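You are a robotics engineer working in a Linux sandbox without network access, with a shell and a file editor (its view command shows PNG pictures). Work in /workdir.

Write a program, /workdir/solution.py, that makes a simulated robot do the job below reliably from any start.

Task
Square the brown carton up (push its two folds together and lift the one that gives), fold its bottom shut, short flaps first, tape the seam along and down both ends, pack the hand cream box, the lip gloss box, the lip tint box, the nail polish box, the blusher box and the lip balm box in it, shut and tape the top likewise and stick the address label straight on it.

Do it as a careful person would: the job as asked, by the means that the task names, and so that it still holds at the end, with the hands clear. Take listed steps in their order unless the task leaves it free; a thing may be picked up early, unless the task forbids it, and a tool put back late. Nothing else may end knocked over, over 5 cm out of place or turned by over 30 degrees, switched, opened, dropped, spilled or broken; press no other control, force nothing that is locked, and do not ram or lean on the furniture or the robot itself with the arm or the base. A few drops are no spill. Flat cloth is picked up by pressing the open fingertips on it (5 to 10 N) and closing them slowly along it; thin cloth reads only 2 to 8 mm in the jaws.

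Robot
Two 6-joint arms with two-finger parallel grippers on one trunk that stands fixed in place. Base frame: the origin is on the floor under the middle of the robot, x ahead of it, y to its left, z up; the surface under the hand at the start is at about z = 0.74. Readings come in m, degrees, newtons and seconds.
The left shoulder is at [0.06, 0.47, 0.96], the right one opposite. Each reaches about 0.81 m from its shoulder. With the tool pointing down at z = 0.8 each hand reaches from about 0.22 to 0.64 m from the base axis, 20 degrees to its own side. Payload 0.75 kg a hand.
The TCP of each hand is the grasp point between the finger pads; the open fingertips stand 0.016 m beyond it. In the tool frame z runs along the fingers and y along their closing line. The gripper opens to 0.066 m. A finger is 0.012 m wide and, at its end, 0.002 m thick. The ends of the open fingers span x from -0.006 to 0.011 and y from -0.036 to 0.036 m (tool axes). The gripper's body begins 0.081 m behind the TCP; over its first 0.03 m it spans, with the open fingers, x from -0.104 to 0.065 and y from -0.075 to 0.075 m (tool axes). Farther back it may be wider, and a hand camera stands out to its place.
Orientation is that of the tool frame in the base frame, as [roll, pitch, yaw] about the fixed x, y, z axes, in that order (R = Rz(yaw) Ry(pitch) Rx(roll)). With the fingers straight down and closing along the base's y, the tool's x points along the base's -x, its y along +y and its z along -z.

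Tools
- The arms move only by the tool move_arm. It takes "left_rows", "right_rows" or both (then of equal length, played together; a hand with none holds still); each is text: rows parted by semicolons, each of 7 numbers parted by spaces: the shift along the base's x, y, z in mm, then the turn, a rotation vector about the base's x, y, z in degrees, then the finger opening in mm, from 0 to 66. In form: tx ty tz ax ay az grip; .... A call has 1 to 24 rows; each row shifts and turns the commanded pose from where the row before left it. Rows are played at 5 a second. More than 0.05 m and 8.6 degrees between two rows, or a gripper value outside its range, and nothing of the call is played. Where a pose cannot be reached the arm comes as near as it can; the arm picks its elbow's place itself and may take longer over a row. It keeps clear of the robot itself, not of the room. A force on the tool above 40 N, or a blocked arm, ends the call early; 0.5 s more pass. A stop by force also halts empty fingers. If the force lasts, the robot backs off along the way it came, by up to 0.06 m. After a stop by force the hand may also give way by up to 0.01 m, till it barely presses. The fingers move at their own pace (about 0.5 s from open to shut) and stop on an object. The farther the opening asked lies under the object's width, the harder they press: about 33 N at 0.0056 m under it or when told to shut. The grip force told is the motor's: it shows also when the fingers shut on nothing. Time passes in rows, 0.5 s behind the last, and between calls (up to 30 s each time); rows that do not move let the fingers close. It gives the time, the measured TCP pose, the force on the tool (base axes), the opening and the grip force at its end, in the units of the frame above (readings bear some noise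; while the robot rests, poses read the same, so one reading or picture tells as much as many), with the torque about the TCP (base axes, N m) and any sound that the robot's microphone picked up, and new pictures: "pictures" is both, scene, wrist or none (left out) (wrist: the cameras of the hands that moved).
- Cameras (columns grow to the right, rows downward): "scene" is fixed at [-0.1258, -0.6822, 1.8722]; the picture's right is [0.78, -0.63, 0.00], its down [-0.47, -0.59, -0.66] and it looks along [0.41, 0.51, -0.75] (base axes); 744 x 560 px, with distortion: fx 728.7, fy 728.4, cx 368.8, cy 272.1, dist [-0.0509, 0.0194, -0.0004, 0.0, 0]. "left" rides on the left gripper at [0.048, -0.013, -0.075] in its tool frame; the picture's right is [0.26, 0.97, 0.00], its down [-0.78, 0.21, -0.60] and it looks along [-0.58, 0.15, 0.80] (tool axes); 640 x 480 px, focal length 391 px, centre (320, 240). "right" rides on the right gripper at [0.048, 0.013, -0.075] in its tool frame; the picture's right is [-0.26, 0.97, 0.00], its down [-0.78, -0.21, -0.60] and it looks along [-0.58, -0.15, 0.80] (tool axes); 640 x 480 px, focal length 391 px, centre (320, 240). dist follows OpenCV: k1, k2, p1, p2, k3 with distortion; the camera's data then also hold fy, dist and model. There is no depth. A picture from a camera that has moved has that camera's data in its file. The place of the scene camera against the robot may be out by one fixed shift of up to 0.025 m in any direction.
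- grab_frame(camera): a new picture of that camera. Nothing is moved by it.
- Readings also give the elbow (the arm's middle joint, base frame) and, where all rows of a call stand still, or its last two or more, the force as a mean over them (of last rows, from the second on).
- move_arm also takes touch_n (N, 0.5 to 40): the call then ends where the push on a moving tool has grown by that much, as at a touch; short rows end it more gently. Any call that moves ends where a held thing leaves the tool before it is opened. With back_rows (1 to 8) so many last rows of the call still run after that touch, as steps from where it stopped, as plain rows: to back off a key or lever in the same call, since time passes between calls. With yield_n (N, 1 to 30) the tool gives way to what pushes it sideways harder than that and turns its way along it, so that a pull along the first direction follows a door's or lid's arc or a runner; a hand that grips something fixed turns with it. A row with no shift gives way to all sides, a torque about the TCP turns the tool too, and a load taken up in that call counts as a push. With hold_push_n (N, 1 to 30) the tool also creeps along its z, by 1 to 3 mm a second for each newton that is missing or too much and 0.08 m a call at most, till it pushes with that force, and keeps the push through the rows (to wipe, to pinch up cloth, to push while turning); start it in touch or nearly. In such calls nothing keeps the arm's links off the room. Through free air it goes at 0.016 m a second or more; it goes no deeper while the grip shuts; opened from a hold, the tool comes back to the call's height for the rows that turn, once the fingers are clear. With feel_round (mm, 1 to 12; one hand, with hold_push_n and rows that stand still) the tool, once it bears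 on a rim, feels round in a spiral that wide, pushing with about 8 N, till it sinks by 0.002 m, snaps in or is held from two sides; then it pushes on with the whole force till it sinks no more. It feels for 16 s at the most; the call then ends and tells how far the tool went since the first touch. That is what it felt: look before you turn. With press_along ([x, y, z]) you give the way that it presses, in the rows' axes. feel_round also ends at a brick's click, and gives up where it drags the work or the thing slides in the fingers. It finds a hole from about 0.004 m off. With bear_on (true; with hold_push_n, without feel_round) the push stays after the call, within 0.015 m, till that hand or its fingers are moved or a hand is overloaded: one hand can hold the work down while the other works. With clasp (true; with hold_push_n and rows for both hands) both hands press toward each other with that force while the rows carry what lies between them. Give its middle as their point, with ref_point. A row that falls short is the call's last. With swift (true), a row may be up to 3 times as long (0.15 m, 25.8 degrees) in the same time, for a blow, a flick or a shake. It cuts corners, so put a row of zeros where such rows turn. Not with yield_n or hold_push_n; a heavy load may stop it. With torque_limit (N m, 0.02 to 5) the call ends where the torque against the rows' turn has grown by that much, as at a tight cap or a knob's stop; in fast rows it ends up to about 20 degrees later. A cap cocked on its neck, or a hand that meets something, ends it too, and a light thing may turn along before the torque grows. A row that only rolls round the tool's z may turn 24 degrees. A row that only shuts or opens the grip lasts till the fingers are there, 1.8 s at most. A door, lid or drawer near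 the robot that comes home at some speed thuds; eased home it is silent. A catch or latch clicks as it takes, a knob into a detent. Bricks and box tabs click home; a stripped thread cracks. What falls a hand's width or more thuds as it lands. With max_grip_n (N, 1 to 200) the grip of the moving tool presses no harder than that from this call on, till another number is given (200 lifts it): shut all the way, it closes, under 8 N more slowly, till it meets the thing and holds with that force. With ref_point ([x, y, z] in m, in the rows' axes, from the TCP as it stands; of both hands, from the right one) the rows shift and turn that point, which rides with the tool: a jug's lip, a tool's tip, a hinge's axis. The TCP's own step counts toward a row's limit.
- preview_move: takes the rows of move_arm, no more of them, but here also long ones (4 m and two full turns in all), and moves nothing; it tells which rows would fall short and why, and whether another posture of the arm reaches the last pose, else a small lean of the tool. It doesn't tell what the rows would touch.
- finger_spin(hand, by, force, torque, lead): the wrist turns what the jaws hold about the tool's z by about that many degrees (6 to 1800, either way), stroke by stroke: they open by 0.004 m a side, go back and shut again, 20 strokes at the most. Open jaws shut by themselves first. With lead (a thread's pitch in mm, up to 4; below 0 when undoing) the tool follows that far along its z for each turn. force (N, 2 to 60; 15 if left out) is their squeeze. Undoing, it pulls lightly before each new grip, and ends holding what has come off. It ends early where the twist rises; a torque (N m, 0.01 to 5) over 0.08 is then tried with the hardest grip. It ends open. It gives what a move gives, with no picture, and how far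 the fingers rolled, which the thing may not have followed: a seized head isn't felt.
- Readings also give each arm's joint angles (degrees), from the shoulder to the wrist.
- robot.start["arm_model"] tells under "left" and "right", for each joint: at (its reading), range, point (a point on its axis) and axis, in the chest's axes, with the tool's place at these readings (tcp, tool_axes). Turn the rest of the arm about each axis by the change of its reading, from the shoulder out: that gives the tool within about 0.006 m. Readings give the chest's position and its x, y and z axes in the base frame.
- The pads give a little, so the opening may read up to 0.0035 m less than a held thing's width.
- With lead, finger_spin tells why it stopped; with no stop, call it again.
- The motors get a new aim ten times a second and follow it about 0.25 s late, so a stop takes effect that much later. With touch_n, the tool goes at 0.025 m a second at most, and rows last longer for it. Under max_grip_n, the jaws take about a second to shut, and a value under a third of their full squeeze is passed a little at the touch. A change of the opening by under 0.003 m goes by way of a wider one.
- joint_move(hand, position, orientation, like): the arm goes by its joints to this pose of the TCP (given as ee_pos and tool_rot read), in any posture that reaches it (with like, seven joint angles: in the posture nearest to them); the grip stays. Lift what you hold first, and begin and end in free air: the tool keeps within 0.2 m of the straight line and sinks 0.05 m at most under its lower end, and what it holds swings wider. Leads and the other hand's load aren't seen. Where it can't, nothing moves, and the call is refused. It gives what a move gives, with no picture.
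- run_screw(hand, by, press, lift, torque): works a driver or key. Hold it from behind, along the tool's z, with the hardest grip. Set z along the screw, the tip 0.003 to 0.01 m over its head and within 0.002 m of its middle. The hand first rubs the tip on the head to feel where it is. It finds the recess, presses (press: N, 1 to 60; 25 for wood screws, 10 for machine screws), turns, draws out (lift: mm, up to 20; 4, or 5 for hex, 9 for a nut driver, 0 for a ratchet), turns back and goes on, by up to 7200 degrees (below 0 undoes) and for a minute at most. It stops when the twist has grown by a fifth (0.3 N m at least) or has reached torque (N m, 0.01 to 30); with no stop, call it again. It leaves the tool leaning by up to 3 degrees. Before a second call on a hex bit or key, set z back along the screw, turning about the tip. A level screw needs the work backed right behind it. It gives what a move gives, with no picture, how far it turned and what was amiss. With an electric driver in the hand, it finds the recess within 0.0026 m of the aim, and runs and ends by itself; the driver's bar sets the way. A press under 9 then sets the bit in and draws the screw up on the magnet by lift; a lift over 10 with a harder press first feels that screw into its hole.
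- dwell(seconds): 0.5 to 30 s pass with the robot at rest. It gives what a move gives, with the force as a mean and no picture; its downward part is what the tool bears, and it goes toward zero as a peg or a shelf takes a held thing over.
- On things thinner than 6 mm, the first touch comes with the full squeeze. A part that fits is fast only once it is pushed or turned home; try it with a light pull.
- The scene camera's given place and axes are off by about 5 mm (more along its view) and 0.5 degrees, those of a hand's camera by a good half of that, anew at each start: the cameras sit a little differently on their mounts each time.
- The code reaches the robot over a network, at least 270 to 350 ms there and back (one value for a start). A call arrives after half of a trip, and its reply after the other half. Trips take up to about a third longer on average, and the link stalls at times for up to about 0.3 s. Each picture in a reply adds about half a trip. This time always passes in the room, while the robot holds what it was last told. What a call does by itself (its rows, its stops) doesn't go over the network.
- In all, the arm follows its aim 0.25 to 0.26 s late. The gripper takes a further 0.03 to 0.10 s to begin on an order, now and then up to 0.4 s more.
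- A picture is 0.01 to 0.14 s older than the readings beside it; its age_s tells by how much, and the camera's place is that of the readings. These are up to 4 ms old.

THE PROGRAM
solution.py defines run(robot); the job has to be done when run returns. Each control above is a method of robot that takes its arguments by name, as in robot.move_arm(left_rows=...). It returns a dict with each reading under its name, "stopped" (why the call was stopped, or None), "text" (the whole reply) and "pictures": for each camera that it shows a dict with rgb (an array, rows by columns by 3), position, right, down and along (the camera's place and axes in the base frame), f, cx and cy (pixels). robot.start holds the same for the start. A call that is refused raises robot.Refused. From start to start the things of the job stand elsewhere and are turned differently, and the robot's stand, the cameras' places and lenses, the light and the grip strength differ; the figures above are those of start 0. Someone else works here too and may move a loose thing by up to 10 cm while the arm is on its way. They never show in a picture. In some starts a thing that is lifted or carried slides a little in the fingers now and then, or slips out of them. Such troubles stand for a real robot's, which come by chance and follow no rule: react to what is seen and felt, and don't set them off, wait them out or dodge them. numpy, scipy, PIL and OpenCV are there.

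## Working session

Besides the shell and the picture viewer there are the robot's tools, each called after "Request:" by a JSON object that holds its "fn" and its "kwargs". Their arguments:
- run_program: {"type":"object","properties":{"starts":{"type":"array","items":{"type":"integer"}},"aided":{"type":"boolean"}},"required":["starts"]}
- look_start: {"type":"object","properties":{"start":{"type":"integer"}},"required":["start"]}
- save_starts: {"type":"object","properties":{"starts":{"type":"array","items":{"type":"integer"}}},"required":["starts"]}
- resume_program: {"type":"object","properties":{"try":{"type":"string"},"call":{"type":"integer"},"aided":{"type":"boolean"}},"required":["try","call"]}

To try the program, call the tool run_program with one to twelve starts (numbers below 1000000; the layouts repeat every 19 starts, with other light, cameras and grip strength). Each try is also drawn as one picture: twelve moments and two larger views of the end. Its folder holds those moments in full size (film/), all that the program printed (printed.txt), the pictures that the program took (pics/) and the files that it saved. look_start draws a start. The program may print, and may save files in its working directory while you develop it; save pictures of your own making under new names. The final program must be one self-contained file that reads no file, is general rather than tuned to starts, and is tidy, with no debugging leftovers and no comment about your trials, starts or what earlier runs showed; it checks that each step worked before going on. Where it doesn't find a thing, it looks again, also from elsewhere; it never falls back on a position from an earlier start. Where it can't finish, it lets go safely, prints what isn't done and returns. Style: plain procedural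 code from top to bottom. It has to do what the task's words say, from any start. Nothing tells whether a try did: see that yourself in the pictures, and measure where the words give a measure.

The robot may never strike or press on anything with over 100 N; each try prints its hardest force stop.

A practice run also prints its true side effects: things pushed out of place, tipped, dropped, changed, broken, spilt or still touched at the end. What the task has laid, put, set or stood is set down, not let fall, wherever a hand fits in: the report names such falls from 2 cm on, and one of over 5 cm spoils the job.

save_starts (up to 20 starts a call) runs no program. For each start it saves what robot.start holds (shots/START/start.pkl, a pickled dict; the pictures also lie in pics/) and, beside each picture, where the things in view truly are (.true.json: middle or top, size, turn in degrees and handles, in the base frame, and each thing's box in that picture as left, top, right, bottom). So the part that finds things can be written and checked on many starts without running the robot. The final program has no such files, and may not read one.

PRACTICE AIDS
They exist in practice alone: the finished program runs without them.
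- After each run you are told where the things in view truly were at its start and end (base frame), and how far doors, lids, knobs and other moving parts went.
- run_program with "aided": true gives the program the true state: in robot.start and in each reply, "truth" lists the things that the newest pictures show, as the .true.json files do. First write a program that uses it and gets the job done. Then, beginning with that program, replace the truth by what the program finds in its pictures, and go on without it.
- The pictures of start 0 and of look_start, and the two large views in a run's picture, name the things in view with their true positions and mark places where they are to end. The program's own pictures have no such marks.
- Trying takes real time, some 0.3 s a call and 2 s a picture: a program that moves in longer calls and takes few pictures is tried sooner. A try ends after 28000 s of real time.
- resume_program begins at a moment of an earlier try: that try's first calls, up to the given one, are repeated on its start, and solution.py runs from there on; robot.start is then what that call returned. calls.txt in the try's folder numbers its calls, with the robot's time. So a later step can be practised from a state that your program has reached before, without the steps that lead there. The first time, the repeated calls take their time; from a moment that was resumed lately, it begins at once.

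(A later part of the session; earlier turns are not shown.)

```bash
cd /workdir/dev; cat i_tape.py m_job.py; cat f.sh o.sh mk.sh x40.py
```

```text
# ---------------------------------------------------------------- the tape gun

# In the gun's axes: x from the handle to the roller, z from the side plate to the roll.
ROLLER, ROLL, HANDLE = vec(0.1415, -0.0505, 0), vec(0.037, 0.0085, 0), vec(-0.040, -0.017, 0)
ROLLER_RADIUS, HANDLE_WIDTH, GUN_WEIGHT = 0.012, 0.023, 4.5
GUN_BALLS = np.array([[*ROLLER[:2], 0.012, 0.02], [*ROLLER[:2], -0.012, 0.02], [*ROLL, 0.06], [0.105, -0.03, 0, 0.03],
                      [-0.14, -0.017, 0, 0.022], [-0.1, -0.017, 0, 0.022]])


def gun_blocks(at, axes):
    """Boxes round the handle, the roll and the head of the gun as it lies."""
    parts = (((-0.088, -0.017, 0), (0.065, 0.016, 0.016)), (ROLL, (0.054, 0.054, 0.03)), ((0.115, -0.03, 0), (0.04, 0.035, 0.03)))
    return joined([block(at + axes @ centre, bearing(axes[:, 0]), half) for centre, half in parts])


def gun_hold(pitch):
    """The tool's pose in the gun's axes, when the gun has swung down between the fingertips by an angle."""
    R = tool(vec(np.sin(pitch), 0, -np.cos(pitch)), x=EX)
    return tip_pose(HANDLE - 0.012 * EZ, R, (0.003, 0, TIP - 0.003))


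def hold_gun(hold):
    S["hold"] = hold
    S["held"]["right"] = np.column_stack([(GUN_BALLS[:, :3] - hold[0]) @ hold[1], GUN_BALLS[:, 3]])


def gun_way(at, axes):
    """The right hand's way from the gun's handle up to where the gun hangs beside the carton.

    Where the wrist cannot roll far enough, the fingers turn the gun a little as they shut."""
    hold, up = gun_hold(rad(8)), vec(0.38, -0.26, 1.06)
    for slew in rad(np.arange(0, -26, -2.5)):
        R = rot_z(slew) @ axes
        grasp = at + axes @ HANDLE + R @ (hold[0] - HANDLE), R @ hold[1]
        way = [grasp, shifted(grasp, 0.06 * EZ + 0.01 * R[:, 0]), shifted(grasp, 0.15 * EZ + 0.04 * R[:, 0]), (up, grasp[1])]
        if track_through("right", way) is not None:
            return way + [(up, tool(-EZ, x=heading(rad(a)))) for a in (-60, -140)]
    raise Unfinished("the tape gun lies out of reach")


def take_gun():
    """Lift the gun by its handle; its head swings down until the handle rests on the gripper."""
    for _ in range(4):
        see_gun()
        way = gun_way(*S["gun"])
        enter({"right": [shifted(way[0], 0.09 * EZ)]}, {"right": 0.066}, pictures="wrist")
        score, gun = find_gun([snap("right")], S["gun"])
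        if score < 0.3 or norm(gun[0] - S["gun"][0]) > 0.012:
            continue
        move({"right": way[:1]}, 0.06, {"right": 0.05}, rest=1)
        set_grip("right", 0)
        if holds("right", HANDLE_WIDTH):
            del S["things"]["gun"]
            S["source"]["right"], S["push"]["right"] = way, GUN_WEIGHT * EZ
            move({"right": way[1:3]}, 0.06)
            if holds("right", HANDLE_WIDTH):
                hold_gun(gun_hold(rad(42)))
                move({"right": way[3:]}, 0.12)
            if holds("right", HANDLE_WIDTH):
                return
        let_go("right")
    raise Unfinished("the tape gun cannot be picked up")


def put_gun_back():
    """Set the gun's head down first, and lower the handle until it lies on its side."""
    way = S["source"]["right"]
    move({"right": way[:1:-1]}, 0.12, rest=1)
    trim("right")
    move({"right": way[1:2]}, 0.05)
    relax()
    move({"right": way[:1]}, 0.04, rest=1)
    S["things"]["gun"] = gun_blocks(*S["gun"])
    let_go("right", 0.05, 0.09)


def gun_pose(roller, seam, lean, hold=None):
    """The tool's pose for a place of the roller, with the handle leaning along the way it is drawn."""
    hold = hold or S["hold"]
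    x, y = -EZ * np.cos(lean) - seam * np.sin(lean), EZ * np.sin(lean) - seam * np.cos(lean)
    axes = np.column_stack([x, y, np.cross(x, y)])
    return roller + axes @ (hold[0] - ROLLER), axes @ hold[1]


def lid(box):
    """The middle of the shut flaps' upper face, the direction of the seam, and the one across it to the far side."""
    seam = long_axis(box)
    return box["at"] + EZ * (DEEP + BOARD) / 2, seam, np.cross(seam, EZ)


def straddle(box, along, lean):
    """The left hand's way down on both long flaps, one finger on each."""
    top, seam, _ = lid(box)
    R = tool(-EZ * np.cos(lean) - seam * np.sin(lean), x=seam)
    return [tip_pose(top + seam * along + EZ * up, R, (0.008, 0, TIP)) for up in (0.075, 0.03, 0.0)]


def beside_seam(box):
    """The left hand's way down on the far flap alone, leaning away from the gun's way."""
    top, seam, far = lid(box)
    R = tool(-EZ * np.cos(rad(50)) - unit(far + 0.1 * seam) * np.sin(rad(50)), x=0.3 * seam - far)
    point = top + 0.06 * far + 0.02 * seam
    return [tip_pose(point + by, R, (-0.002, 0, TIP)) for by in (0.035 * EZ + 0.05 * seam + 0.02 * far, 0.02 * EZ, 0)]


def roll(along, up, lean, forward=0.0, down=0.0, speed=0.03, rest=0):
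    """Take the roller to a place by the seam, pushing as told. Returns how far it is off, along and up."""
    top, seam, _ = lid(S["box"])
    S["push"]["right"] = forward * seam + (GUN_WEIGHT - down) * EZ
    move({"right": [gun_pose(top + seam * along + EZ * up, seam, rad(lean))]}, speed, rest=rest)
    if width("right") < HANDLE_WIDTH / 2:
        let_go("right")
        raise Unfinished("the tape gun has slipped out of the hand")
    (p, R), (p0, R0) = where("right"), aim("right")
    arm = (ROLLER - S["hold"][0]) @ S["hold"][1]
    miss = p + R @ arm - p0 - R0 @ arm
    return miss @ seam, miss[2]


END = OUTER[0] + ROLLER_RADIUS
# The roller's way: along the seam, height above the lid, lean of the gun.
TAPE_WAY = ((-END - 0.035, -0.02, 0), (-END - 0.02, -0.045, -3), (-END, 0.024, 0), (-0.03, 0.012, 10),
            (0.04, 0.012, 25), (0.09, 0.012, 50), (0.112, 0.012, 56), (END, -0.04, 50), (END + 0.005, -0.072, 48),
            (END, -0.072, 26), (0.15, -0.06, 26), (0.15, 0.04, 25))


def placed(box, place, seam):
    return dict(box, at=vec(*place[:2], box["at"][2]), R=rot_z(wrap(seam - bearing(long_axis(box)))) @ box["R"])


def taping_room(box):
    """How much room the carton has on the table, and the hands have for taping it."""
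    top, seam, far = lid(box)
    ground = np.vstack([rim(top, bearing(seam), OUTER[[0, 2]]), rim(top, bearing(seam), (END + 0.018, 0.03))])
    room = min(room_for(ground), (top + OUTER[0] * seam)[0] - 0.27)
    if room < -0.01:
        return room - 1
    way = [gun_pose(top + seam * along + EZ * up, seam, rad(lean), gun_hold(rad(50))) for along, up, lean in TAPE_WAY]
    return min(room, merit({"right": way}, leave_out=("carton", "gun"), step=0.2),
               *(merit({"left": path}, leave_out=("carton",)) for path in (straddle(box, 0.075, rad(35)), beside_seam(box))))


def taping_place():
    """The place and the heading of the seam at which the gun can be drawn over the carton best."""
    box = dict(S["box"], shear=np.pi / 2)
    places = [(vec(x, y, TABLE), rad(seam)) for x in np.arange(0.34, 0.425, 0.015)
              for y in np.arange(-0.09, 0.08, 0.012) for seam in (135, 142, 150, 158, 166)]
    return max(places, key=lambda p: min(taping_room(placed(box, *p)), 0.015)
               - 0.005 * abs(p[1] - rad(148)) - 0.02 * norm(p[0][:2] - (0.38, 0)))


def press_to_wall(along, up, lean, side):
    """Press the roller on an end wall; the gun twists in the fingers, and the aim follows it."""
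    for force in (3, 8, 8):
        along = side * max(side * (along + roll(along, up, lean, -side * force, rest=2)[0]), END - 0.028)
    return along


def see_hold():
    """Measure how the gun hangs in the fingers, by the left hand's camera."""
    top, seam, _ = lid(S["box"])
    score, hold = find_hold([snap("left")])
    if score < 0.3:
        gun = top - 0.15 * seam + 0.1 * EZ
        score, hold = find_hold(look({"left": (gun + 0.3 * seam + 0.12 * EZ, gun)}))
    if score < 0.2:
        raise Unfinished("the tape gun is not to be seen in the hand")
    hold_gun(hold)


def tape_up_first_wall():
    """Press the tape's end on the wall, roll it up and bring the roller down on the lid. Returns its height there."""
    sag = -roll(-END - 0.02, -0.045, -3, rest=1)[1]
    along = press_to_wall(-END, -0.045 + sag, -3, -1)
    for up in (-0.025, -0.003):
        roll(along, up + sag, -3, 8)
    along = roll(-END, sag, -3, 2, rest=1)[0]
    roll(along - END, 0.024 + sag, 0)
    roll(along - 0.08, 0.024 + sag, 0)
    up = ROLLER_RADIUS + roll(along - 0.08, ROLLER_RADIUS, 0, 0, 10, rest=1)[1]
    roll(-0.03, up, 10, 0, 10)
    return up


def tape_down_last_wall():
    """Roll the tape round the rim and down the wall, and tip the gun until its blade cuts it."""
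    S["heard"] = ""
    roll(END, -0.002, 56, 0, 2)
    along = press_to_wall(END, -0.002, 56, 1)
    roll(along, -0.02, 54, -8)
    sag = min(-roll(along, -0.034, 50, -8)[1], 0.008)
    roll(END + 0.005, -0.036, 50)
    for off, lean in ((0.004, 48), (0.004, 40), (0.004, 33), (0.004, 26), (-0.004, 26), (-0.008, 20)):
        if "snap" not in S["heard"]:
            roll(END + off, sag - 0.072, lean)
    roll(0.15, -0.06, 26, speed=0.06)
    roll(0.15, 0.04, 25, speed=0.08)


def draw_tape():
    """Hold the long flaps shut, and draw the tape up one end wall, along the seam and down the other."""
    box = S["box"]
    top, seam, far = lid(box)
    move({"right": [gun_pose(top - seam * 0.16 - far * 0.12 + 0.02 * EZ, seam, 0.1),
                    gun_pose(top - seam * 0.15 - 0.02 * EZ, seam, 0)]}, 0.12, rest=1)
    trim("right")
    way = straddle(box, 0.075, rad(35))
    enter({"left": way}, {"left": 0.066}, pictures="wrist")
    see_hold()
    if norm(aim("left")[0] - way[0][0]) > 0.01:
        enter({"left": way})
    for pose, force in zip(way[1:], (5, 14)):
        S["push"]["left"] = -force * EZ
        move({"left": [pose]}, 0.06)
    box["flaps"][upper_flaps(box)[1]] = np.pi / 2
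    up = tape_up_first_wall()
    S["push"]["left"], way = np.zeros(3), beside_seam(box)
    move({"left": [shifted(aim("left"), 0.03 * EZ + 0.02 * seam)]}, 0.08)
    move({"left": way[:2]}, 0.08, {"left": 0})
    S["push"]["left"] = -16 * EZ
    move({"left": way[2:]}, 0.04, rest=2)
    for along, _, lean in TAPE_WAY[4:7]:
        roll(along, up, lean, 0, 10)
    tape_down_last_wall()
    S["push"]["left"] = np.zeros(3)
    move({"left": [shifted(aim("left"), 0.06 * EZ - 0.04 * aim("left")[1][:, 2])]})
    park("left")
    move({"right": [gun_pose(top + seam * 0.12 - far * 0.03 + EZ * 0.05, seam, rad(15)),
                    gun_pose(top - seam * 0.05 - far * 0.12 + EZ * 0.05, seam, 0.1)]}, 0.12)


def taped_share(shot, middles, across):
    """The share of some places on one face of the carton at which it is much browner than at its sides."""
    warm = sample(shot["warm"], project(shot["camera"], middles[:, None] + np.outer((-0.055, -0.008, 0.008, 0.055), across)))
    clear = sample(S["fingers"][shot["name"]], project(shot["camera"], middles), 1.0) == 0
    bare = np.nanmedian(warm[:, [0, 3]]) if np.isfinite(warm[:, [0, 3]]).any() else 0.0
    return np.mean(warm[clear, 1:3].min(1) > bare + 0.12) if clear.any() else 1.0


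def tape_shows():
    """Whether the tape is seen along the seam and down both ends."""
    top, seam, far = lid(S["box"])
    shares = []
    for h in HANDS:
        end = SIDE[h] * seam
        shot, = look({h: (top + 0.24 * end + 0.09 * SIDE[h] * far + 0.12 * EZ, top + 0.08 * end - 0.02 * EZ)})
        shares += [taped_share(shot, top + np.outer(np.linspace(0, 0.095, 12), end), far),
                   taped_share(shot, top + OUTER[0] * end - np.outer(np.linspace(0.006, 0.028, 8), EZ), far)]
    return min(shares) > 0.6


def tape_seam():
    """Tape the upper seam, and once more if the first strip falls short."""
    short, long = upper_flaps(S["box"])
    for _ in range(2):
        park("left")
        take_gun()
        draw_tape()
        put_gun_back()
        S["box"]["flaps"][short + long] = np.pi / 2
        see_box()
        if tape_shows():
            return
        see_box(long)
        place_for_taping()
    raise Unfinished("the tape does not hold the seam")


def place_for_taping(enough=0.006):
    """Shove the carton to where the gun can be drawn over it, unless it has enough room already."""
    if taping_room(S["box"]) > enough:
        return
    goal = taping_place()
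    wanted = taping_room(placed(dict(S["box"], shear=np.pi / 2), *goal))
    for attempt in range(4):
        if taping_room(S["box"]) > min(wanted - 0.005 - 0.002 * attempt, enough):
            return
        shove(*goal)
        see_box()


def shut_upper_end():
    """Fold the short flaps and then the long ones, each pair again if it springs back too far.

    A short flap that stands up a little would jam the long ones."""
    short, long = upper_flaps(S["box"])
    for least in (80, 80, 77, 77, 74, 70):
        flaps = S["box"]["flaps"]
        if flaps[short].min() < rad(least) and flaps[long].max() < rad(25):
            fold_short_flaps()
            see_box(short + long, (-3, 0, 3) if upside_down(S["box"]) else (0,))
        if S["box"]["flaps"][short].min() > rad(least) or S["box"]["flaps"][long].max() > rad(25):
            place_for_taping()
            fold_long_flaps()
            see_box(long)
            if S["box"]["flaps"][long].min() > rad(least - 44):
                return place_for_taping(-0.004)
            see_box(short)
    raise Unfinished("the flaps do not stay down")


def turn_over():
    """Turn the carton with the taped bottom onto its side, and then upright."""
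    for _ in range(4):
        box, start = S["box"], bench() + 0.03 * EX
        if not upside_down(box):
            break
        if abs(long_axis(box)[0]) > 0.25 or norm((box["at"] - start)[:2]) > 0.03:
            shove(start, rad(90))
            see_box()
        else:
            tumble(bench())
            over = resting(dict(S["box"], R=turn(EY * np.pi / 2) @ S["box"]["R"]))
            see_box(others=[box, over])
    if upside_down(S["box"]):
        raise Unfinished("the carton does not turn over")
    if not standing(S["box"]):
        stand_on_bench()


# ---------------------------------------------------------------- the job

def put_down_what_is_held():
    """Take the gun, or a box that is on its way, back to where it came from."""
    S["push"]["left"] = np.zeros(3)
    if "left" in S["source"]:
        way = S["source"]["left"]
        enter({"left": way[2:]})
        move({"left": way[1:2]}, 0.05, rest=1)
    let_go("left")
    if "right" in S["source"]:
        park("left")
        rise("right", 0.12)
        put_gun_back()
    let_go("right")


STEPS = (("find the carton", survey), ("find the goods, the gun and the label", see_things),
         ("square the carton", square_carton), ("fold the bottom", shut_upper_end), ("tape the bottom", tape_seam),
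         ("turn the carton over", turn_over), ("pack the goods", pack_all), ("fold the top", shut_upper_end),
         ("tape the top", tape_seam), ("stick the label on", stick_label))


def run(robot):
    begin(robot)
    for k, (_, step) in enumerate(STEPS):
        try:
            step()
        except (Unfinished, robot.Refused) as trouble:
            print("Stopped: %s. Not done: %s." % (trouble, "; ".join(words for words, _ in STEPS[k:])))
            try:
                put_down_what_is_held()
            except (Unfinished, robot.Refused) as trouble:
                print("The hands could not be emptied: %s." % trouble)
            break
    try:
        park(*HANDS)
    except (Unfinished, robot.Refused) as trouble:
        print("The hands are not parked: %s." % trouble)
#!/bin/bash
./o.sh $1 $2 "$3" $4 | grep -v "fit\|SEEN\|true\|best" | sed 's/ box//; s/Yz-*[89][0-9]//; s/ [-0-9]* [-0-9]* [-0-9]* [-0-9]*\]$/]/; s/bend_pair//' | tr -s ' ' | cut -c1-110
#!/bin/bash
# o.sh run start [from-pattern] [lines]
cut -c1-190 /workdir/runs/$1_start$2/out.txt | sed 's/\[-*[01] -*[01] -*[01] -*[01] -*[01] -*[01] -*[01] -*[01]\]//; s/^   #/#/' | grep -v "^  File\|^    [a-z~^]\|^  why\|^cand\|^$" | sed -n "/${3:-.}/,\$p" | head -${4:-400}
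#!/bin/bash
cd /workdir/dev; cat [a-m]_*.py y_dev.py $1 > ../solution.py; python3 -c "import ast;ast.parse(open('/workdir/solution.py').read())"
```

```bash
cd /workdir/dev; cat y_dev.py; ls /workdir; ls /workdir/tries 2>/dev/null | tail -20
```

```text
# ================= dev harness
import sys, builtins, pickle, json, os, time, glob, traceback
np.set_printoptions(precision=4, suppress=True, linewidth=220)
LOG=[]; N=[0]
_call=call
def call(name, **a):
    r=_call(name, **a); N[0]+=1
    for t in r.get('truth') or []: S.setdefault('seen',{})[t['name']]=t
    LOG.append(dict(n=N[0],name=name,args=a,r={k:v for k,v in r.items() if k!='pictures'},pics={c:{k:v for k,v in p.items() if k!='rgb'} for c,p in (r.get('pictures') or {}).items()},
        q=dict(S['q']),command=dict(S['command']),drag=dict(S['drag']),offset=dict(S['offset']),mount=dict(S['mount']),S=pickle.dumps({k:v for k,v in S.items() if k not in('robot','reply')})))
    for c,p in (r.get('pictures') or {}).items(): cv2.imwrite('p%03d_%s.png'%(N[0],c),np.ascontiguousarray(p['rgb'][...,::-1]))
    odd=[l for l in r['text'].split('\n') if not l.startswith(('left_','right_','time_s','chest','taken','stops so far','left joints','right joints','pictures')) and l.strip()]
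    if odd: say('[%d]'%N[0],' | '.join(odd)[:260])
    return r
OUT=[]
def say(*a):
    with open('out.txt','a') as f: f.write(' '.join(str(v) for v in a)+'\n')
def print(*a): say(*a); builtins.print(*a)
def ckpt(name):
    st={k:v for k,v in S.items() if k not in('robot','reply')}
    pickle.dump((N[0],st),open('ck_%s.pkl'%name,'wb')); say('CKPT',name,'call',N[0],'t',S['reply']['time_s'])
def load(robot,path):
    n,st=pickle.load(open(path,'rb')); S.clear(); S.update(st); S['robot']=robot; S['reply']=robot.start; N[0]=n; S.setdefault('push',{h:np.zeros(3) for h in HANDS})
def T(name):
    for t in S['reply'].get('truth') or []:
        if t['name']==name: return t
SEEN={}
def tr(tag=''):
    o=[]
    for t in S['reply'].get('truth') or []:
        n=t['name']
        if n=='brown carton': o.insert(0,'carton %s yaw %s tilt %s'%(t['centre'],t['yaw'],t['tilt']))
        elif 'now' in t: o.append(''.join(w[0] if w not in('back','bottom') else w[:2] for w in n.split()[2:])+'=%.0f'%t['now'])
    say('   T',tag,'#%d'%N[0],' '.join(o[:1]+sorted(o[1:])))
def sh(h,tag=''):
    p,R=where(h); a=aim(h)
    say(tag,'#%d'%N[0],h[0],'t',S['reply']['time_s'],'p',p.round(3),'err',((p-a[0])*1000).round(1),deg(turn_of(R@a[1].T)).round(1),'F',S['reply'][h+'_ft_force'],S['reply'][h+'_torque'],'w',width(h))
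def wall():
    for n in('right','left'):
        w=T('brown carton %s wall'%n)
        if w: return w['now']
    w=T('brown carton back wall'); return 180-w['now'] if w else None
def pics(*cs):
    for c in cs: call('grab_frame',camera=c)
def watchdog():
    import threading
    def watch():
        n,t=N[0],time.process_time()
        while True:
            time.sleep(2)
            if N[0]!=n: n,t=N[0],time.process_time()
            if time.process_time()-t>150 or N[0]>2500: say('WATCHDOG'); pickle.dump(LOG,open('log.pkl','wb')); os._exit(3)
    threading.Thread(target=watch,daemon=True).start()
FIRST,LAST,RESUME=0,99,None
_run=run
def staged(k,words,step):
    def f():
        t=time.process_time(); say('=== STEP',k,words)
        step()
        if k==0: set_off()
        ckpt('s%d'%k); say('    cpu %.0f'%(time.process_time()-t))
    return words,f
def run(robot):
    global STEPS,begin
    watchdog()
    try:
        if robot.start['time_s']!=0:
            d=glob.glob('/workdir/runs/%s'%RESUME[0])[0]
            if isinstance(RESUME[1],str): load(robot,d+'/ck_%s.pkl'%RESUME[1])
            else:
                e=[e for e in pickle.load(open(d+'/log.pkl','rb')) if e['n']==RESUME[1]][0]
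                S.clear(); S.update(pickle.loads(e['S'])); S['robot']=robot; S['reply']={**e['r'],**robot.start}; N[0]=e['n']
                if e['r']['stopped']: take_stop(HANDS)
            begin=lambda r:None
        STEPS=[staged(k,*s) for k,s in enumerate(STEPS)][FIRST:LAST]
        _run(robot)
    except Exception: say(traceback.format_exc()); builtins.print('CRASH',traceback.format_exc()[-300:])
    finally:
        try: ckpt('end')
        finally: pickle.dump(LOG,open('log.pkl','wb'))
def tg(*names):
    for n in names:
        t=T(n); say('   ',n,t and {k:v for k,v in t.items() if k not in('name','box','size')})
def extra():
    known=('hand cream','lip ','nail','blusher','address','brown carton','label feeder','white','red tape gun')
    for t in S['reply'].get('truth') or []:
        if not t['name'].startswith(known): say('   X',{k:v for k,v in t.items() if k!='box'})
def gs(tag=''):
    t=T('red tape gun'); h='right'; p,R=where(h); a=aim(h); c=T('brown carton')
    say(tag,'#%d'%N[0],'err',((p-a[0])*1000).round(1),deg(turn_of(R@a[1].T)).round(1),'F',S['reply'][h+'_ft_force'],'w',width(h),'gun',t and (t['centre'],t['yaw'],t['tilt']),'cart',c and (c['centre'],c['yaw'],c['tilt'])); extra()
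NAMES=['front','right','back','left']
def truth_box(tag=''):
    off=S.get('off',vec(0.005,0.003,0))
    """carton state from the truth of the newest pictures"""
    old=S.get('tbox') or dict(shear=np.pi/2,flaps=np.zeros(8))
    fl=old['flaps'].copy(); w=wall(); shear=rad(w) if w else old['shear']
    items=[(0,T('brown carton'))]+[(k,T('brown carton %s wall'%NAMES[k])) for k in (1,2,3)]
    for e,end in enumerate(('bottom','top')):
        for k in range(4):
            t=T('brown carton %s %s flap'%(NAMES[k],end)); items.append((4+4*e+k,t))
            if t: fl[4*e+k]=rad(t['now'])
    b=dict(at=np.zeros(3),R=np.eye(3),shear=shear,flaps=fl); C,A,H=box_boards(b)
    P=[];Q=[]
    for k,t in items:
        if t:
            P.append(C[k]); Q.append(t['centre'])
            if k>=4: P.append(C[k]-A[k,1]*FLAP/2); Q.append(t['pivot'])
    if len(P)<3: say('   #%d'%N[0],tag); return old
    P=np.array(P);Q=np.array(Q); R=Rotation.align_vectors(Q-Q.mean(0),P-P.mean(0))[0].as_matrix()
    b['R']=R; b['at']=Q.mean(0)-R@P.mean(0)+off; S['tbox']=b
    say('   #%d'%N[0],tag,'box',ints(b['at']*1000),'X%.0f/%.0f'%(deg(bearing(R[:,0])),deg(np.arcsin(R[2,0]))),'Yz%.0f'%deg(np.arcsin(np.clip(R[2,1],-1,1))),'sh%.0f'%deg(shear),ints(deg(fl)))
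    return b
def level(b):
    """snap the pose to rest on the table"""
    R=b['R']; k=np.abs(R[2]).argmax(); v=R[:,k]*np.sign(R[2,k]); a=np.cross(v,EZ)
    return dict(b,R=turn(a)@R)

def truth_things():
    for t in json.load(open('/workdir/dev/things11.json')):
        S['things'][t['name']]=block(vec(*t['centre'])+(0.005,0.003,0),rad(t['yaw']),np.array(t['size'])/2)
def why(paths,leave_out=('carton',),opening=None):
    boxes=surroundings(leave_out)
    for h,path in paths.items():
        for pose in path:
            q=solve(h,*pose)
            say('  why',h,pose[0].round(3),'z',pose[1][:,2].round(2),None if q is None else (deg(q).round().astype(int),'gap %.3f'%gap_to_boxes(balls_of(h,q,fingers=False),boxes)))
_best_of=best_of
def best_of(candidates,enough=0.02,**o):
    candidates=list(candidates)
    try:
        r=_best_of(candidates,enough,**o); m=merit(r,**o)
        if m<0.006 or 'MOCK' not in globals(): say('   best',sys._getframe(1).f_code.co_name,[c is r for c in candidates].index(True),'%.3f'%m)
        return r
    except Unfinished:
        for c in candidates[:int(os.environ.get('WHY',2))]: say('cand'); why(c,o.get('leave_out',()))
        raise
_way_to=way_to
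def way_to(hand,goal,beside,opening,*a):
    t=time.process_time(); w=_way_to(hand,goal,beside,opening,*a)
    if w is None or time.process_time()-t>1:
        g=lambda q:'%s box %.3f arm %.3f'%(deg(q).round().astype(int),gap_to_boxes(balls_of(hand,q,opening),surroundings()),gap_between(balls_of(hand,q,opening),beside))
        say('  way',hand,'NONE' if w is None else len(w),'%.1fs'%(time.process_time()-t),g(S['q'][hand]),'->',g(goal))
    return w
def truth_hold(apply=False):
    t=T('red tape gun')
    if not t or 'handles' not in t: say('   no gun truth'); return
    p,R=where('right'); off=S.get('off',vec(0.005,0.003,0)); c=vec(*t['centre'])+off; d=vec(*t['centre'])-t['handles'][0]
    Rg=Rotation.align_vectors([d/0.095,R[:,1]*np.sign(gun_hold(0)[1][1,1])],[vec(0.0935,0.0173,0)/0.095,EY],weights=[1,0.05])[0].as_matrix()
    hold=Rg.T@(p-c),Rg.T@R; z=hold[1][:,2]
    say('   hold gamma %.0f'%deg(np.arctan2(z[0],-z[2])),'tip',((hold[0]+hold[1]@vec(0.003,0,TIP-0.003))*1000).round(),'twist %.0f'%deg(hold[1][0,1]),'roller',(c+Rg@ROLLER).round(3),'tilt',t['tilt'])
    if apply and 'MOCK' not in globals(): hold_gun(hold)
def sync_box():
    b=level(truth_box())
    if 'MOCK' not in globals(): S['box']=b
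def gg(tag=''):
    h='right'; p,R=where(h); a=aim(h); top,seam,far=lid(S['box']); t=T('brown carton inside')
    e=(p-a[0])*1000
    say(tag,'#%d'%N[0],'err s/f/z',np.round([e@seam,e@far,e[2]],1),deg(turn_of(R@a[1].T)).round(1),'F',np.round([np.dot(S['reply'][h+'_ft_force'],v) for v in(seam,far,EZ)],1),'w',width(h)); extra()

def ints(v): return '['+' '.join('%.0f'%x for x in v)+']'
def st(): truth_box(tag=' '.join(h[0]+ints((where(h)[0]-aim(h)[0])*1000) for h in HANDS))
def gd(name):
    t=T(name); b=S['tbox']
    if t:
        d=vec(*t['centre'])+S.get('off',vec(0.005,0.003,0))-b['at']; s=long_axis(b)
        say('   ',name,ints(1000*vec(d@s,d@np.cross(s,EZ),t['foot_top_z'][0])),'yaw',t['yaw'],'tilt',t['tilt'],'w',width('left'))

def lt():
    t=T('address label'); top,seam,far=lid(S['box'])
    if t: d=vec(*t['centre'])+S.get('off',0)-top; say('   label #%d'%N[0],'s/f/h',ints(1000*vec(d@seam,d@far,d[2])),'yaw',t['yaw'],'seam %.0f'%deg(bearing(seam)),'tilt',t['tilt'],t['foot_top_z'],'w',width('right'))

def aided(): return bool(S['reply'].get('truth')) and 'MOCK' not in globals()
def set_off():
    c=S.get('seen',{}).get('brown carton')
    S['off']=vec(*(S['flat'][:2]-c['centre'][:2]),0) if c and 'MOCK' not in globals() else np.zeros(3)
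    say('off',ints(S['off']*1000),'flat',S['flat'][:2],'%.1f'%deg(S['flat'][2]),c and c['yaw'])
def watch(name,after):
    f=globals()[name]
    def g(*a,**k):
        r=f(*a,**k)
        try: after(r,*a,**k)
        except Exception: say('LOGFAIL',name,traceback.format_exc()[-200:])
        return r
    globals()[name]=g
def who(): return sys._getframe(3).f_code.co_name
def boxtxt(b): return 'box %s X%.0f Yz%.0f sh%.0f %s'%(ints(b['at']*1000),deg(bearing(b['R'][:,0])),deg(np.arcsin(np.clip(b['R'][2,1],-1,1))),deg(b['shear']),ints(deg(b['flaps'])))
def _move(r,paths,*a,**k):
    w=who()
    if w=='roll' or 'MOCK' in globals(): return
    tag=w+' '+' '.join(h[0]+ints(lag(h)*1000) for h in paths)
    if w in('pick_up','set_down'): say('   #%d'%N[0],tag,'w',width('left'))
    elif w in('take_label','stick_label'): say('   #%d'%N[0],tag); lt()
    elif w in('take_gun','put_gun_back'): t=T('red tape gun'); say('   #%d'%N[0],tag,'w',width('right'),t and (t['centre'],t['yaw'],t['tilt']))
    else: truth_box(tag)
watch('move',_move)
def _roll(r,along,up,lean,*a,**k):
    if 'MOCK' in globals(): return
    say('   #%d roll'%N[0],ints([along*1000,up*1000,lean]),'miss',ints(np.array(r)*1000),'far %.0f'%(1000*lag('right')@lid(S['box'])[2]),'w',width('right'),S['reply']['heard'])
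    if aided() and k.get('rest')==1: truth_hold(); truth_box()
watch('roll',_roll)
watch('calibrate',lambda r,*a: say('fits',ints(r[2]),*[ints(deg(r[0][h][0])*10) for h in r[0]]))
watch('fit_box',lambda r,shots,box,reach,*a: say('   fit %.2f reach %.2f'%(r[0],reach),boxtxt(r[1])))
watch('see_box',lambda r,*a,**k: (say('SEEN #%d'%N[0],who(),boxtxt(S['box'])),aided() and truth_box('   true')))
watch('see_flat',lambda r: say('FLAT #%d'%N[0],S['flat'][:2],'%.1f'%deg(S['flat'][2]),T('brown carton') and (T('brown carton')['centre']+S['off'],T('brown carton')['yaw'])))
def _err(name,p): t=T(name); return t and (ints(1000*(p[:2]-t['centre'][:2]-S.get('off',np.zeros(3))[:2])),t['yaw'])
watch('find_gun',lambda r,*a: say('   #%d gun %.2f'%(N[0],r[0]),r[1] and (ints(r[1][0]*1000),'%.1f'%deg(bearing(r[1][1][:,0])),_err('red tape gun',r[1][0]))))
watch('find_label',lambda r,*a: say('   #%d label %.2f'%(N[0],r[0]),ints(r[1][0]*1000),'%.1f'%(deg(r[1][1])-90),_err('address label',r[1][0])))
def _hold(r,*a):
    z=r[1][1][:,2]; say('   #%d HOLD %.2f gamma %.0f'%(N[0],r[0],deg(np.arctan2(z[0],-z[2]))),ints((r[1][0]+r[1][1]@vec(0.003,0,TIP-0.003))*1000))
    if aided(): truth_hold()
watch('find_hold',_hold)
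def _block(r,shots,half,z,places,reach,yaws=None,colour=None):
    say('   #%d'%N[0],who(),colour or '','%.2f'%r[0],r[1] is not None and (ints(r[1][:2]*1000),'%.0f'%deg(r[1][2]),colour and _err(colour,r[1])))
watch('find_block',_block)
watch('taped_share',lambda r,*a: say('   taped %.2f'%r))
for _n in('label_in_hand','label_on_feeder','lies_in_carton','raise_fold'): watch(_n,lambda r,*a,_n=_n: say('  ',_n,r))
watch('taping_place',lambda r: say('taping place',r[0],'%.0f'%deg(r[1]),'room %.3f now %.3f'%(taping_room(placed(dict(S['box'],shear=np.pi/2),*r)),taping_room(S['box']))))
watch('set_down',lambda r,name,put: say('PUT',name,inside()))
def inside():
    c=T('brown carton inside'); o=[]
    if not c: return
    y=rad(c['yaw']); s=heading(y)[:2]*np.sign(np.sin(y)); f=vec(s[1],-s[0])
    for n in GOODS:
        t=T(n)
        if t:
            d=vec(*t['centre'][:2])-c['top'][:2]
            if norm(d)<0.13: o.append('%s %d,%d,%d y%d t%d'%(n.split()[-2],d@s*1000,d@f*1000,t['foot_top_z'][0]*1000-746,(t['yaw']-c['yaw']+90)%180-90,t['tilt']))
    return '; '.join(o)
watch('follow_carton',lambda r,put: aided() and truth_box('   true'))
watch('drag_flat',lambda r,m,yaw: say('drag to',m,'%.0f'%deg(yaw),'room %.3f'%flat_room(m,yaw)))
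dev
pics
runs
shots
solution.py
start0
tab.py
```

```bash
cd /workdir/dev; cat z12.py; ./f.sh 057 32 "STEP 3" 40; ./f.sh 056 32 "STEP 3" 24; ls ../runs | tail -30
```

```text
import pickle,glob,os,sys
G=globals(); exec(open('/workdir/solution.py').read()); import builtins; print=say=builtins.print
def ld(k,name='end'): S.clear(); S.update(pickle.load(open('/tmp/mock%d/ck_%s.pkl'%(k,name),'rb'))[1])
steps=[(20, 0.056, 30), (45, 0.052, 30), (70, 0.048, 30), (92, 0.044, 30)]
def parts(paths,opening=0.0):
    boxes=surroundings(('carton',)); out=[]
    for h,path in paths.items():
        tr=track_through(h,finer(path))
        if tr is None:
            qs=[solve(h,*p) for p in path]; out.append(h[0]+' NONE '+str([None if q is None else ints(deg(q)) for q in qs if room_in_joints(q)<0][:1]))
        else: out.append('%s j%.3f b%.3f'%(h[0],0.1*min(room_in_joints(q) for q in tr),min(gap_to_boxes(balls_of(h,q,fingers=False),boxes) for q in tr)))
    return out
if __name__=='__main__':
  ld(4); print(boxtxt(S['box']))
  for seam in (140,145,150,155,160):
    box=S['box']=placed(S['box'],vec(0.385,-0.006,0),rad(seam)); pair=upper_flaps(box)[1]; st_=lead_in(pair,30)+steps
    for order in (pair,pair[::-1]):
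        fl=dict(zip(HANDS,order))
        if hinge(box, fl["left"])[0][1] > hinge(box, fl["right"])[0][1] - 0.1:
          for sl in (0,15,-15,30,-30):
            p={h:flap_path(box,fl[h],h,st_,1,rad(sl)) for h in HANDS}; print(seam,order,sl,'%.3f'%merit(p,0.0,('carton',)),parts(p))
=== STEP 3 fold the bottom
#89 l[0 1 0] r[-0 1 3] [382 53 859] X-90/-0 sh92 
#90 l[1 1 1] r[-1 -1 1] [382 54 859] X-91/0 sh92 
#91 l[2 5 -0] r[1 -3 2] [383 54 859] X-91/0 sh92 [0 16 0 16]
#92 l[2 2 2] r[1 -0 4] [382 54 859] X-91/-0 sh92 [0 40 0 42]
#93 l[1 4 -1] r[2 -1 3] [382 54 859] X-91/0 sh92 [0 64 0 69]
#94 l[-0 -3 3] r[-1 2 5] [381 54 859] X-91/-0 sh92 [0 85 0 90]
#95 l[3 -2 9] r[0 3 8] [383 55 859] X-91/0 sh92 [-0 105 -0 106]
#96 l[7 -2 13] r[1 4 14] [384 54 859] X-91/0 sh92 [-0 111 -2 117]
#97 l[3 -5 12] r[1 4 12] [383 55 859] X-91/-0 sh92 [-0 128 -0 127]
#99 l[0 -0 -2] r[-1 -0 -3] [382 55 859] X-91/0 sh89 [0 81 -1 79]
#102 l[0 0 2] r[1 -2 2] [382 55 859] X-91/0 sh89 [0 81 -1 79]
#103 l[-1 2 0] r[-1 0 0] [382 55 859] X-91/0 sh89 [0 81 -1 79]
#104 l[-3 2 0] r[-1 1 1] [382 55 859] X-91/0 sh89 [0 81 -1 79]
#105 l[-2 1 0] r[-0 -1 1] [382 55 859] X-91/0 sh89 [0 81 -1 79]
#106 l[-1 1 1] r[-1 0 1] [382 55 859] X-91/0 sh89 [0 81 -1 79]
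#107 l[-2 1 0] r[-0 -0 1] [382 55 859] X-91/0 sh89 [0 81 -1 79]
#108 l[-0 0 1] r[2 1 4] [382 55 859] X-91/0 sh89 [0 88 -2 93]
#109 l[3 0 9] r[6 1 14] [384 56 859] X-91/0 sh88 [0 97 -2 106]
#110 l[6 1 16] r[8 1 18] [386 56 859] X-91/-0 sh88 [1 105 -3 114]
#111 l[1 -4 15] r[3 6 18] [381 55 859] X-91/-0 sh87 [1 109 -2 123]
#113 l[-1 1 -2] r[-1 -0 -4] [381 54 859] X-91/0 sh88 [1 81 -1 79]
taping place [0.37 0.006 0.74 ] 150 room 0.005 now -1.000
#116 clasp l[1 1 1] r[1 -3 -0] [386 53 859] X-89/-0 sh90 [1 81 -1 79]
#117 clasp l[2 1 1] r[3 -3 -1] [387 53 859] X-89/-0 sh90 [1 80 -1 79]
#118 clasp l[2 0 -1] r[2 -2 -1] [382 38 859] X-69/0 sh88 [1 80 -1 79]
#119 clasp l[-1 1 -2] r[-0 -2 -0] [377 24 859] X-46/-0 sh87 [1 80 -1 79]
#120 clasp l[3 3 -1] r[3 -5 1] [376 9 860] X-26/-0 sh87 [-0 80 -1 79]
#121 clasp l[3 0 3] r[5 -4 5] [377 8 860] X-26/-0 sh87 [-0 80 -1 79]
#122 clasp l[1 -1 -1] r[-0 -1 1] [376 9 859] X-26/-0 sh87 [-0 80 -1 79]
047_start16
048_start8
049_start8
050_start8
051_start0
051_start1
051_start12
051_start13
051_start4
051_start6
052_start6
053_start6
054_start6
055_start6
056_start19
056_start20
056_start23
056_start25
056_start27
056_start28
056_start32
056_start35
057_start27
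057_start28
057_start32
057_start35
057_start40
057_start45
057_start49
057_start52
```

```bash
cd /workdir/dev; cat vt.py | head -60
```

```text
"""offline vision tests: from vt import *"""
import pickle,json,time,sys,glob,os
for f in sorted(glob.glob("/workdir/dev/[a-m]_*.py"))+['/workdir/dev/y_dev.py']: exec(open(f).read())
import builtins; print=builtins.print
say=print
FM={}
def masks(start):
    if start not in FM:
        for d in sorted(glob.glob('/workdir/runs/*_start%d'%start))[::-1]:
            if not os.path.exists(d+'/log.pkl'): continue
            L=[e for e in pickle.load(open(d+'/log.pkl','rb')) if e['n']<15]
            P={h:[f for e in L for f in ['%s/p%03d_%s.png'%(d,e['n'],h)] if h in e['pics']] for h in HANDS}
            if min(map(len,P.values()))>=3:
                FM[start]={h:finger_mask([{'light':np.log(cv2.GaussianBlur(cv2.imread(f).astype(np.float32),(0,0),0.9)+2).mean(2)} for f in P[h]]) for h in HANDS}; break
    return FM[start]
class Run:
    def __init__(s,run):
        s.d=glob.glob('/workdir/runs/%s'%run)[0]; s.L={e['n']:e for e in pickle.load(open(s.d+'/log.pkl','rb'))}; s.start=int(run.split('start')[1])
    def at(s,n):
        e=s.L[n]; S.clear(); S.update(pickle.loads(e['S'])); S['reply']=dict(e['r'],pictures={}); N[0]=n
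        if not S.get('fingers'): S['fingers']=masks(s.start)
    def shot(s,n,c=None):
        e=s.L[n]; c=c or [k for k in e['pics'] if k!='scene'][0]
        r={}
        for k in sorted(s.L):
            if k<=n: r.update(s.L[k]['r'])
        return shot_of(c,dict(r,pictures={c:dict(e['pics'][c],rgb=cv2.imread('%s/p%03d_%s.png'%(s.d,n,c))[...,::-1].copy())}))
    def pics(s): return [(n,c) for n in sorted(s.L) for c in s.L[n]['pics'] if c!='scene']
def draw(shot,shape,col=(0,255,0),im=None):
    im=shot['rgb'].copy() if im is None else im; P,_,B=shape; cam=shot['camera']
    for u in project(cam,P[in_sight(shot,cam,P,B)]): cv2.circle(im,(int(round(u[0]*4)),int(round(u[1]*4))),4,col,-1,8,2)
    return im
def edges_im(shot):
    edge_field(shot,2); return np.repeat(np.clip(255*norm(shot['edges'][0],axis=2),0,255).astype(np.uint8)[...,None],3,2)
def sheet(ims,cols=3,size=(640,480),out='/tmp/m.png'):
    ims=[cv2.resize(i,size,interpolation=cv2.INTER_AREA) for i in ims]
    while len(ims)%cols: ims.append(ims[0]*0)
    cv2.imwrite(out,np.vstack([np.hstack(ims[k:k+cols]) for k in range(0,len(ims),cols)])[...,::-1])
```

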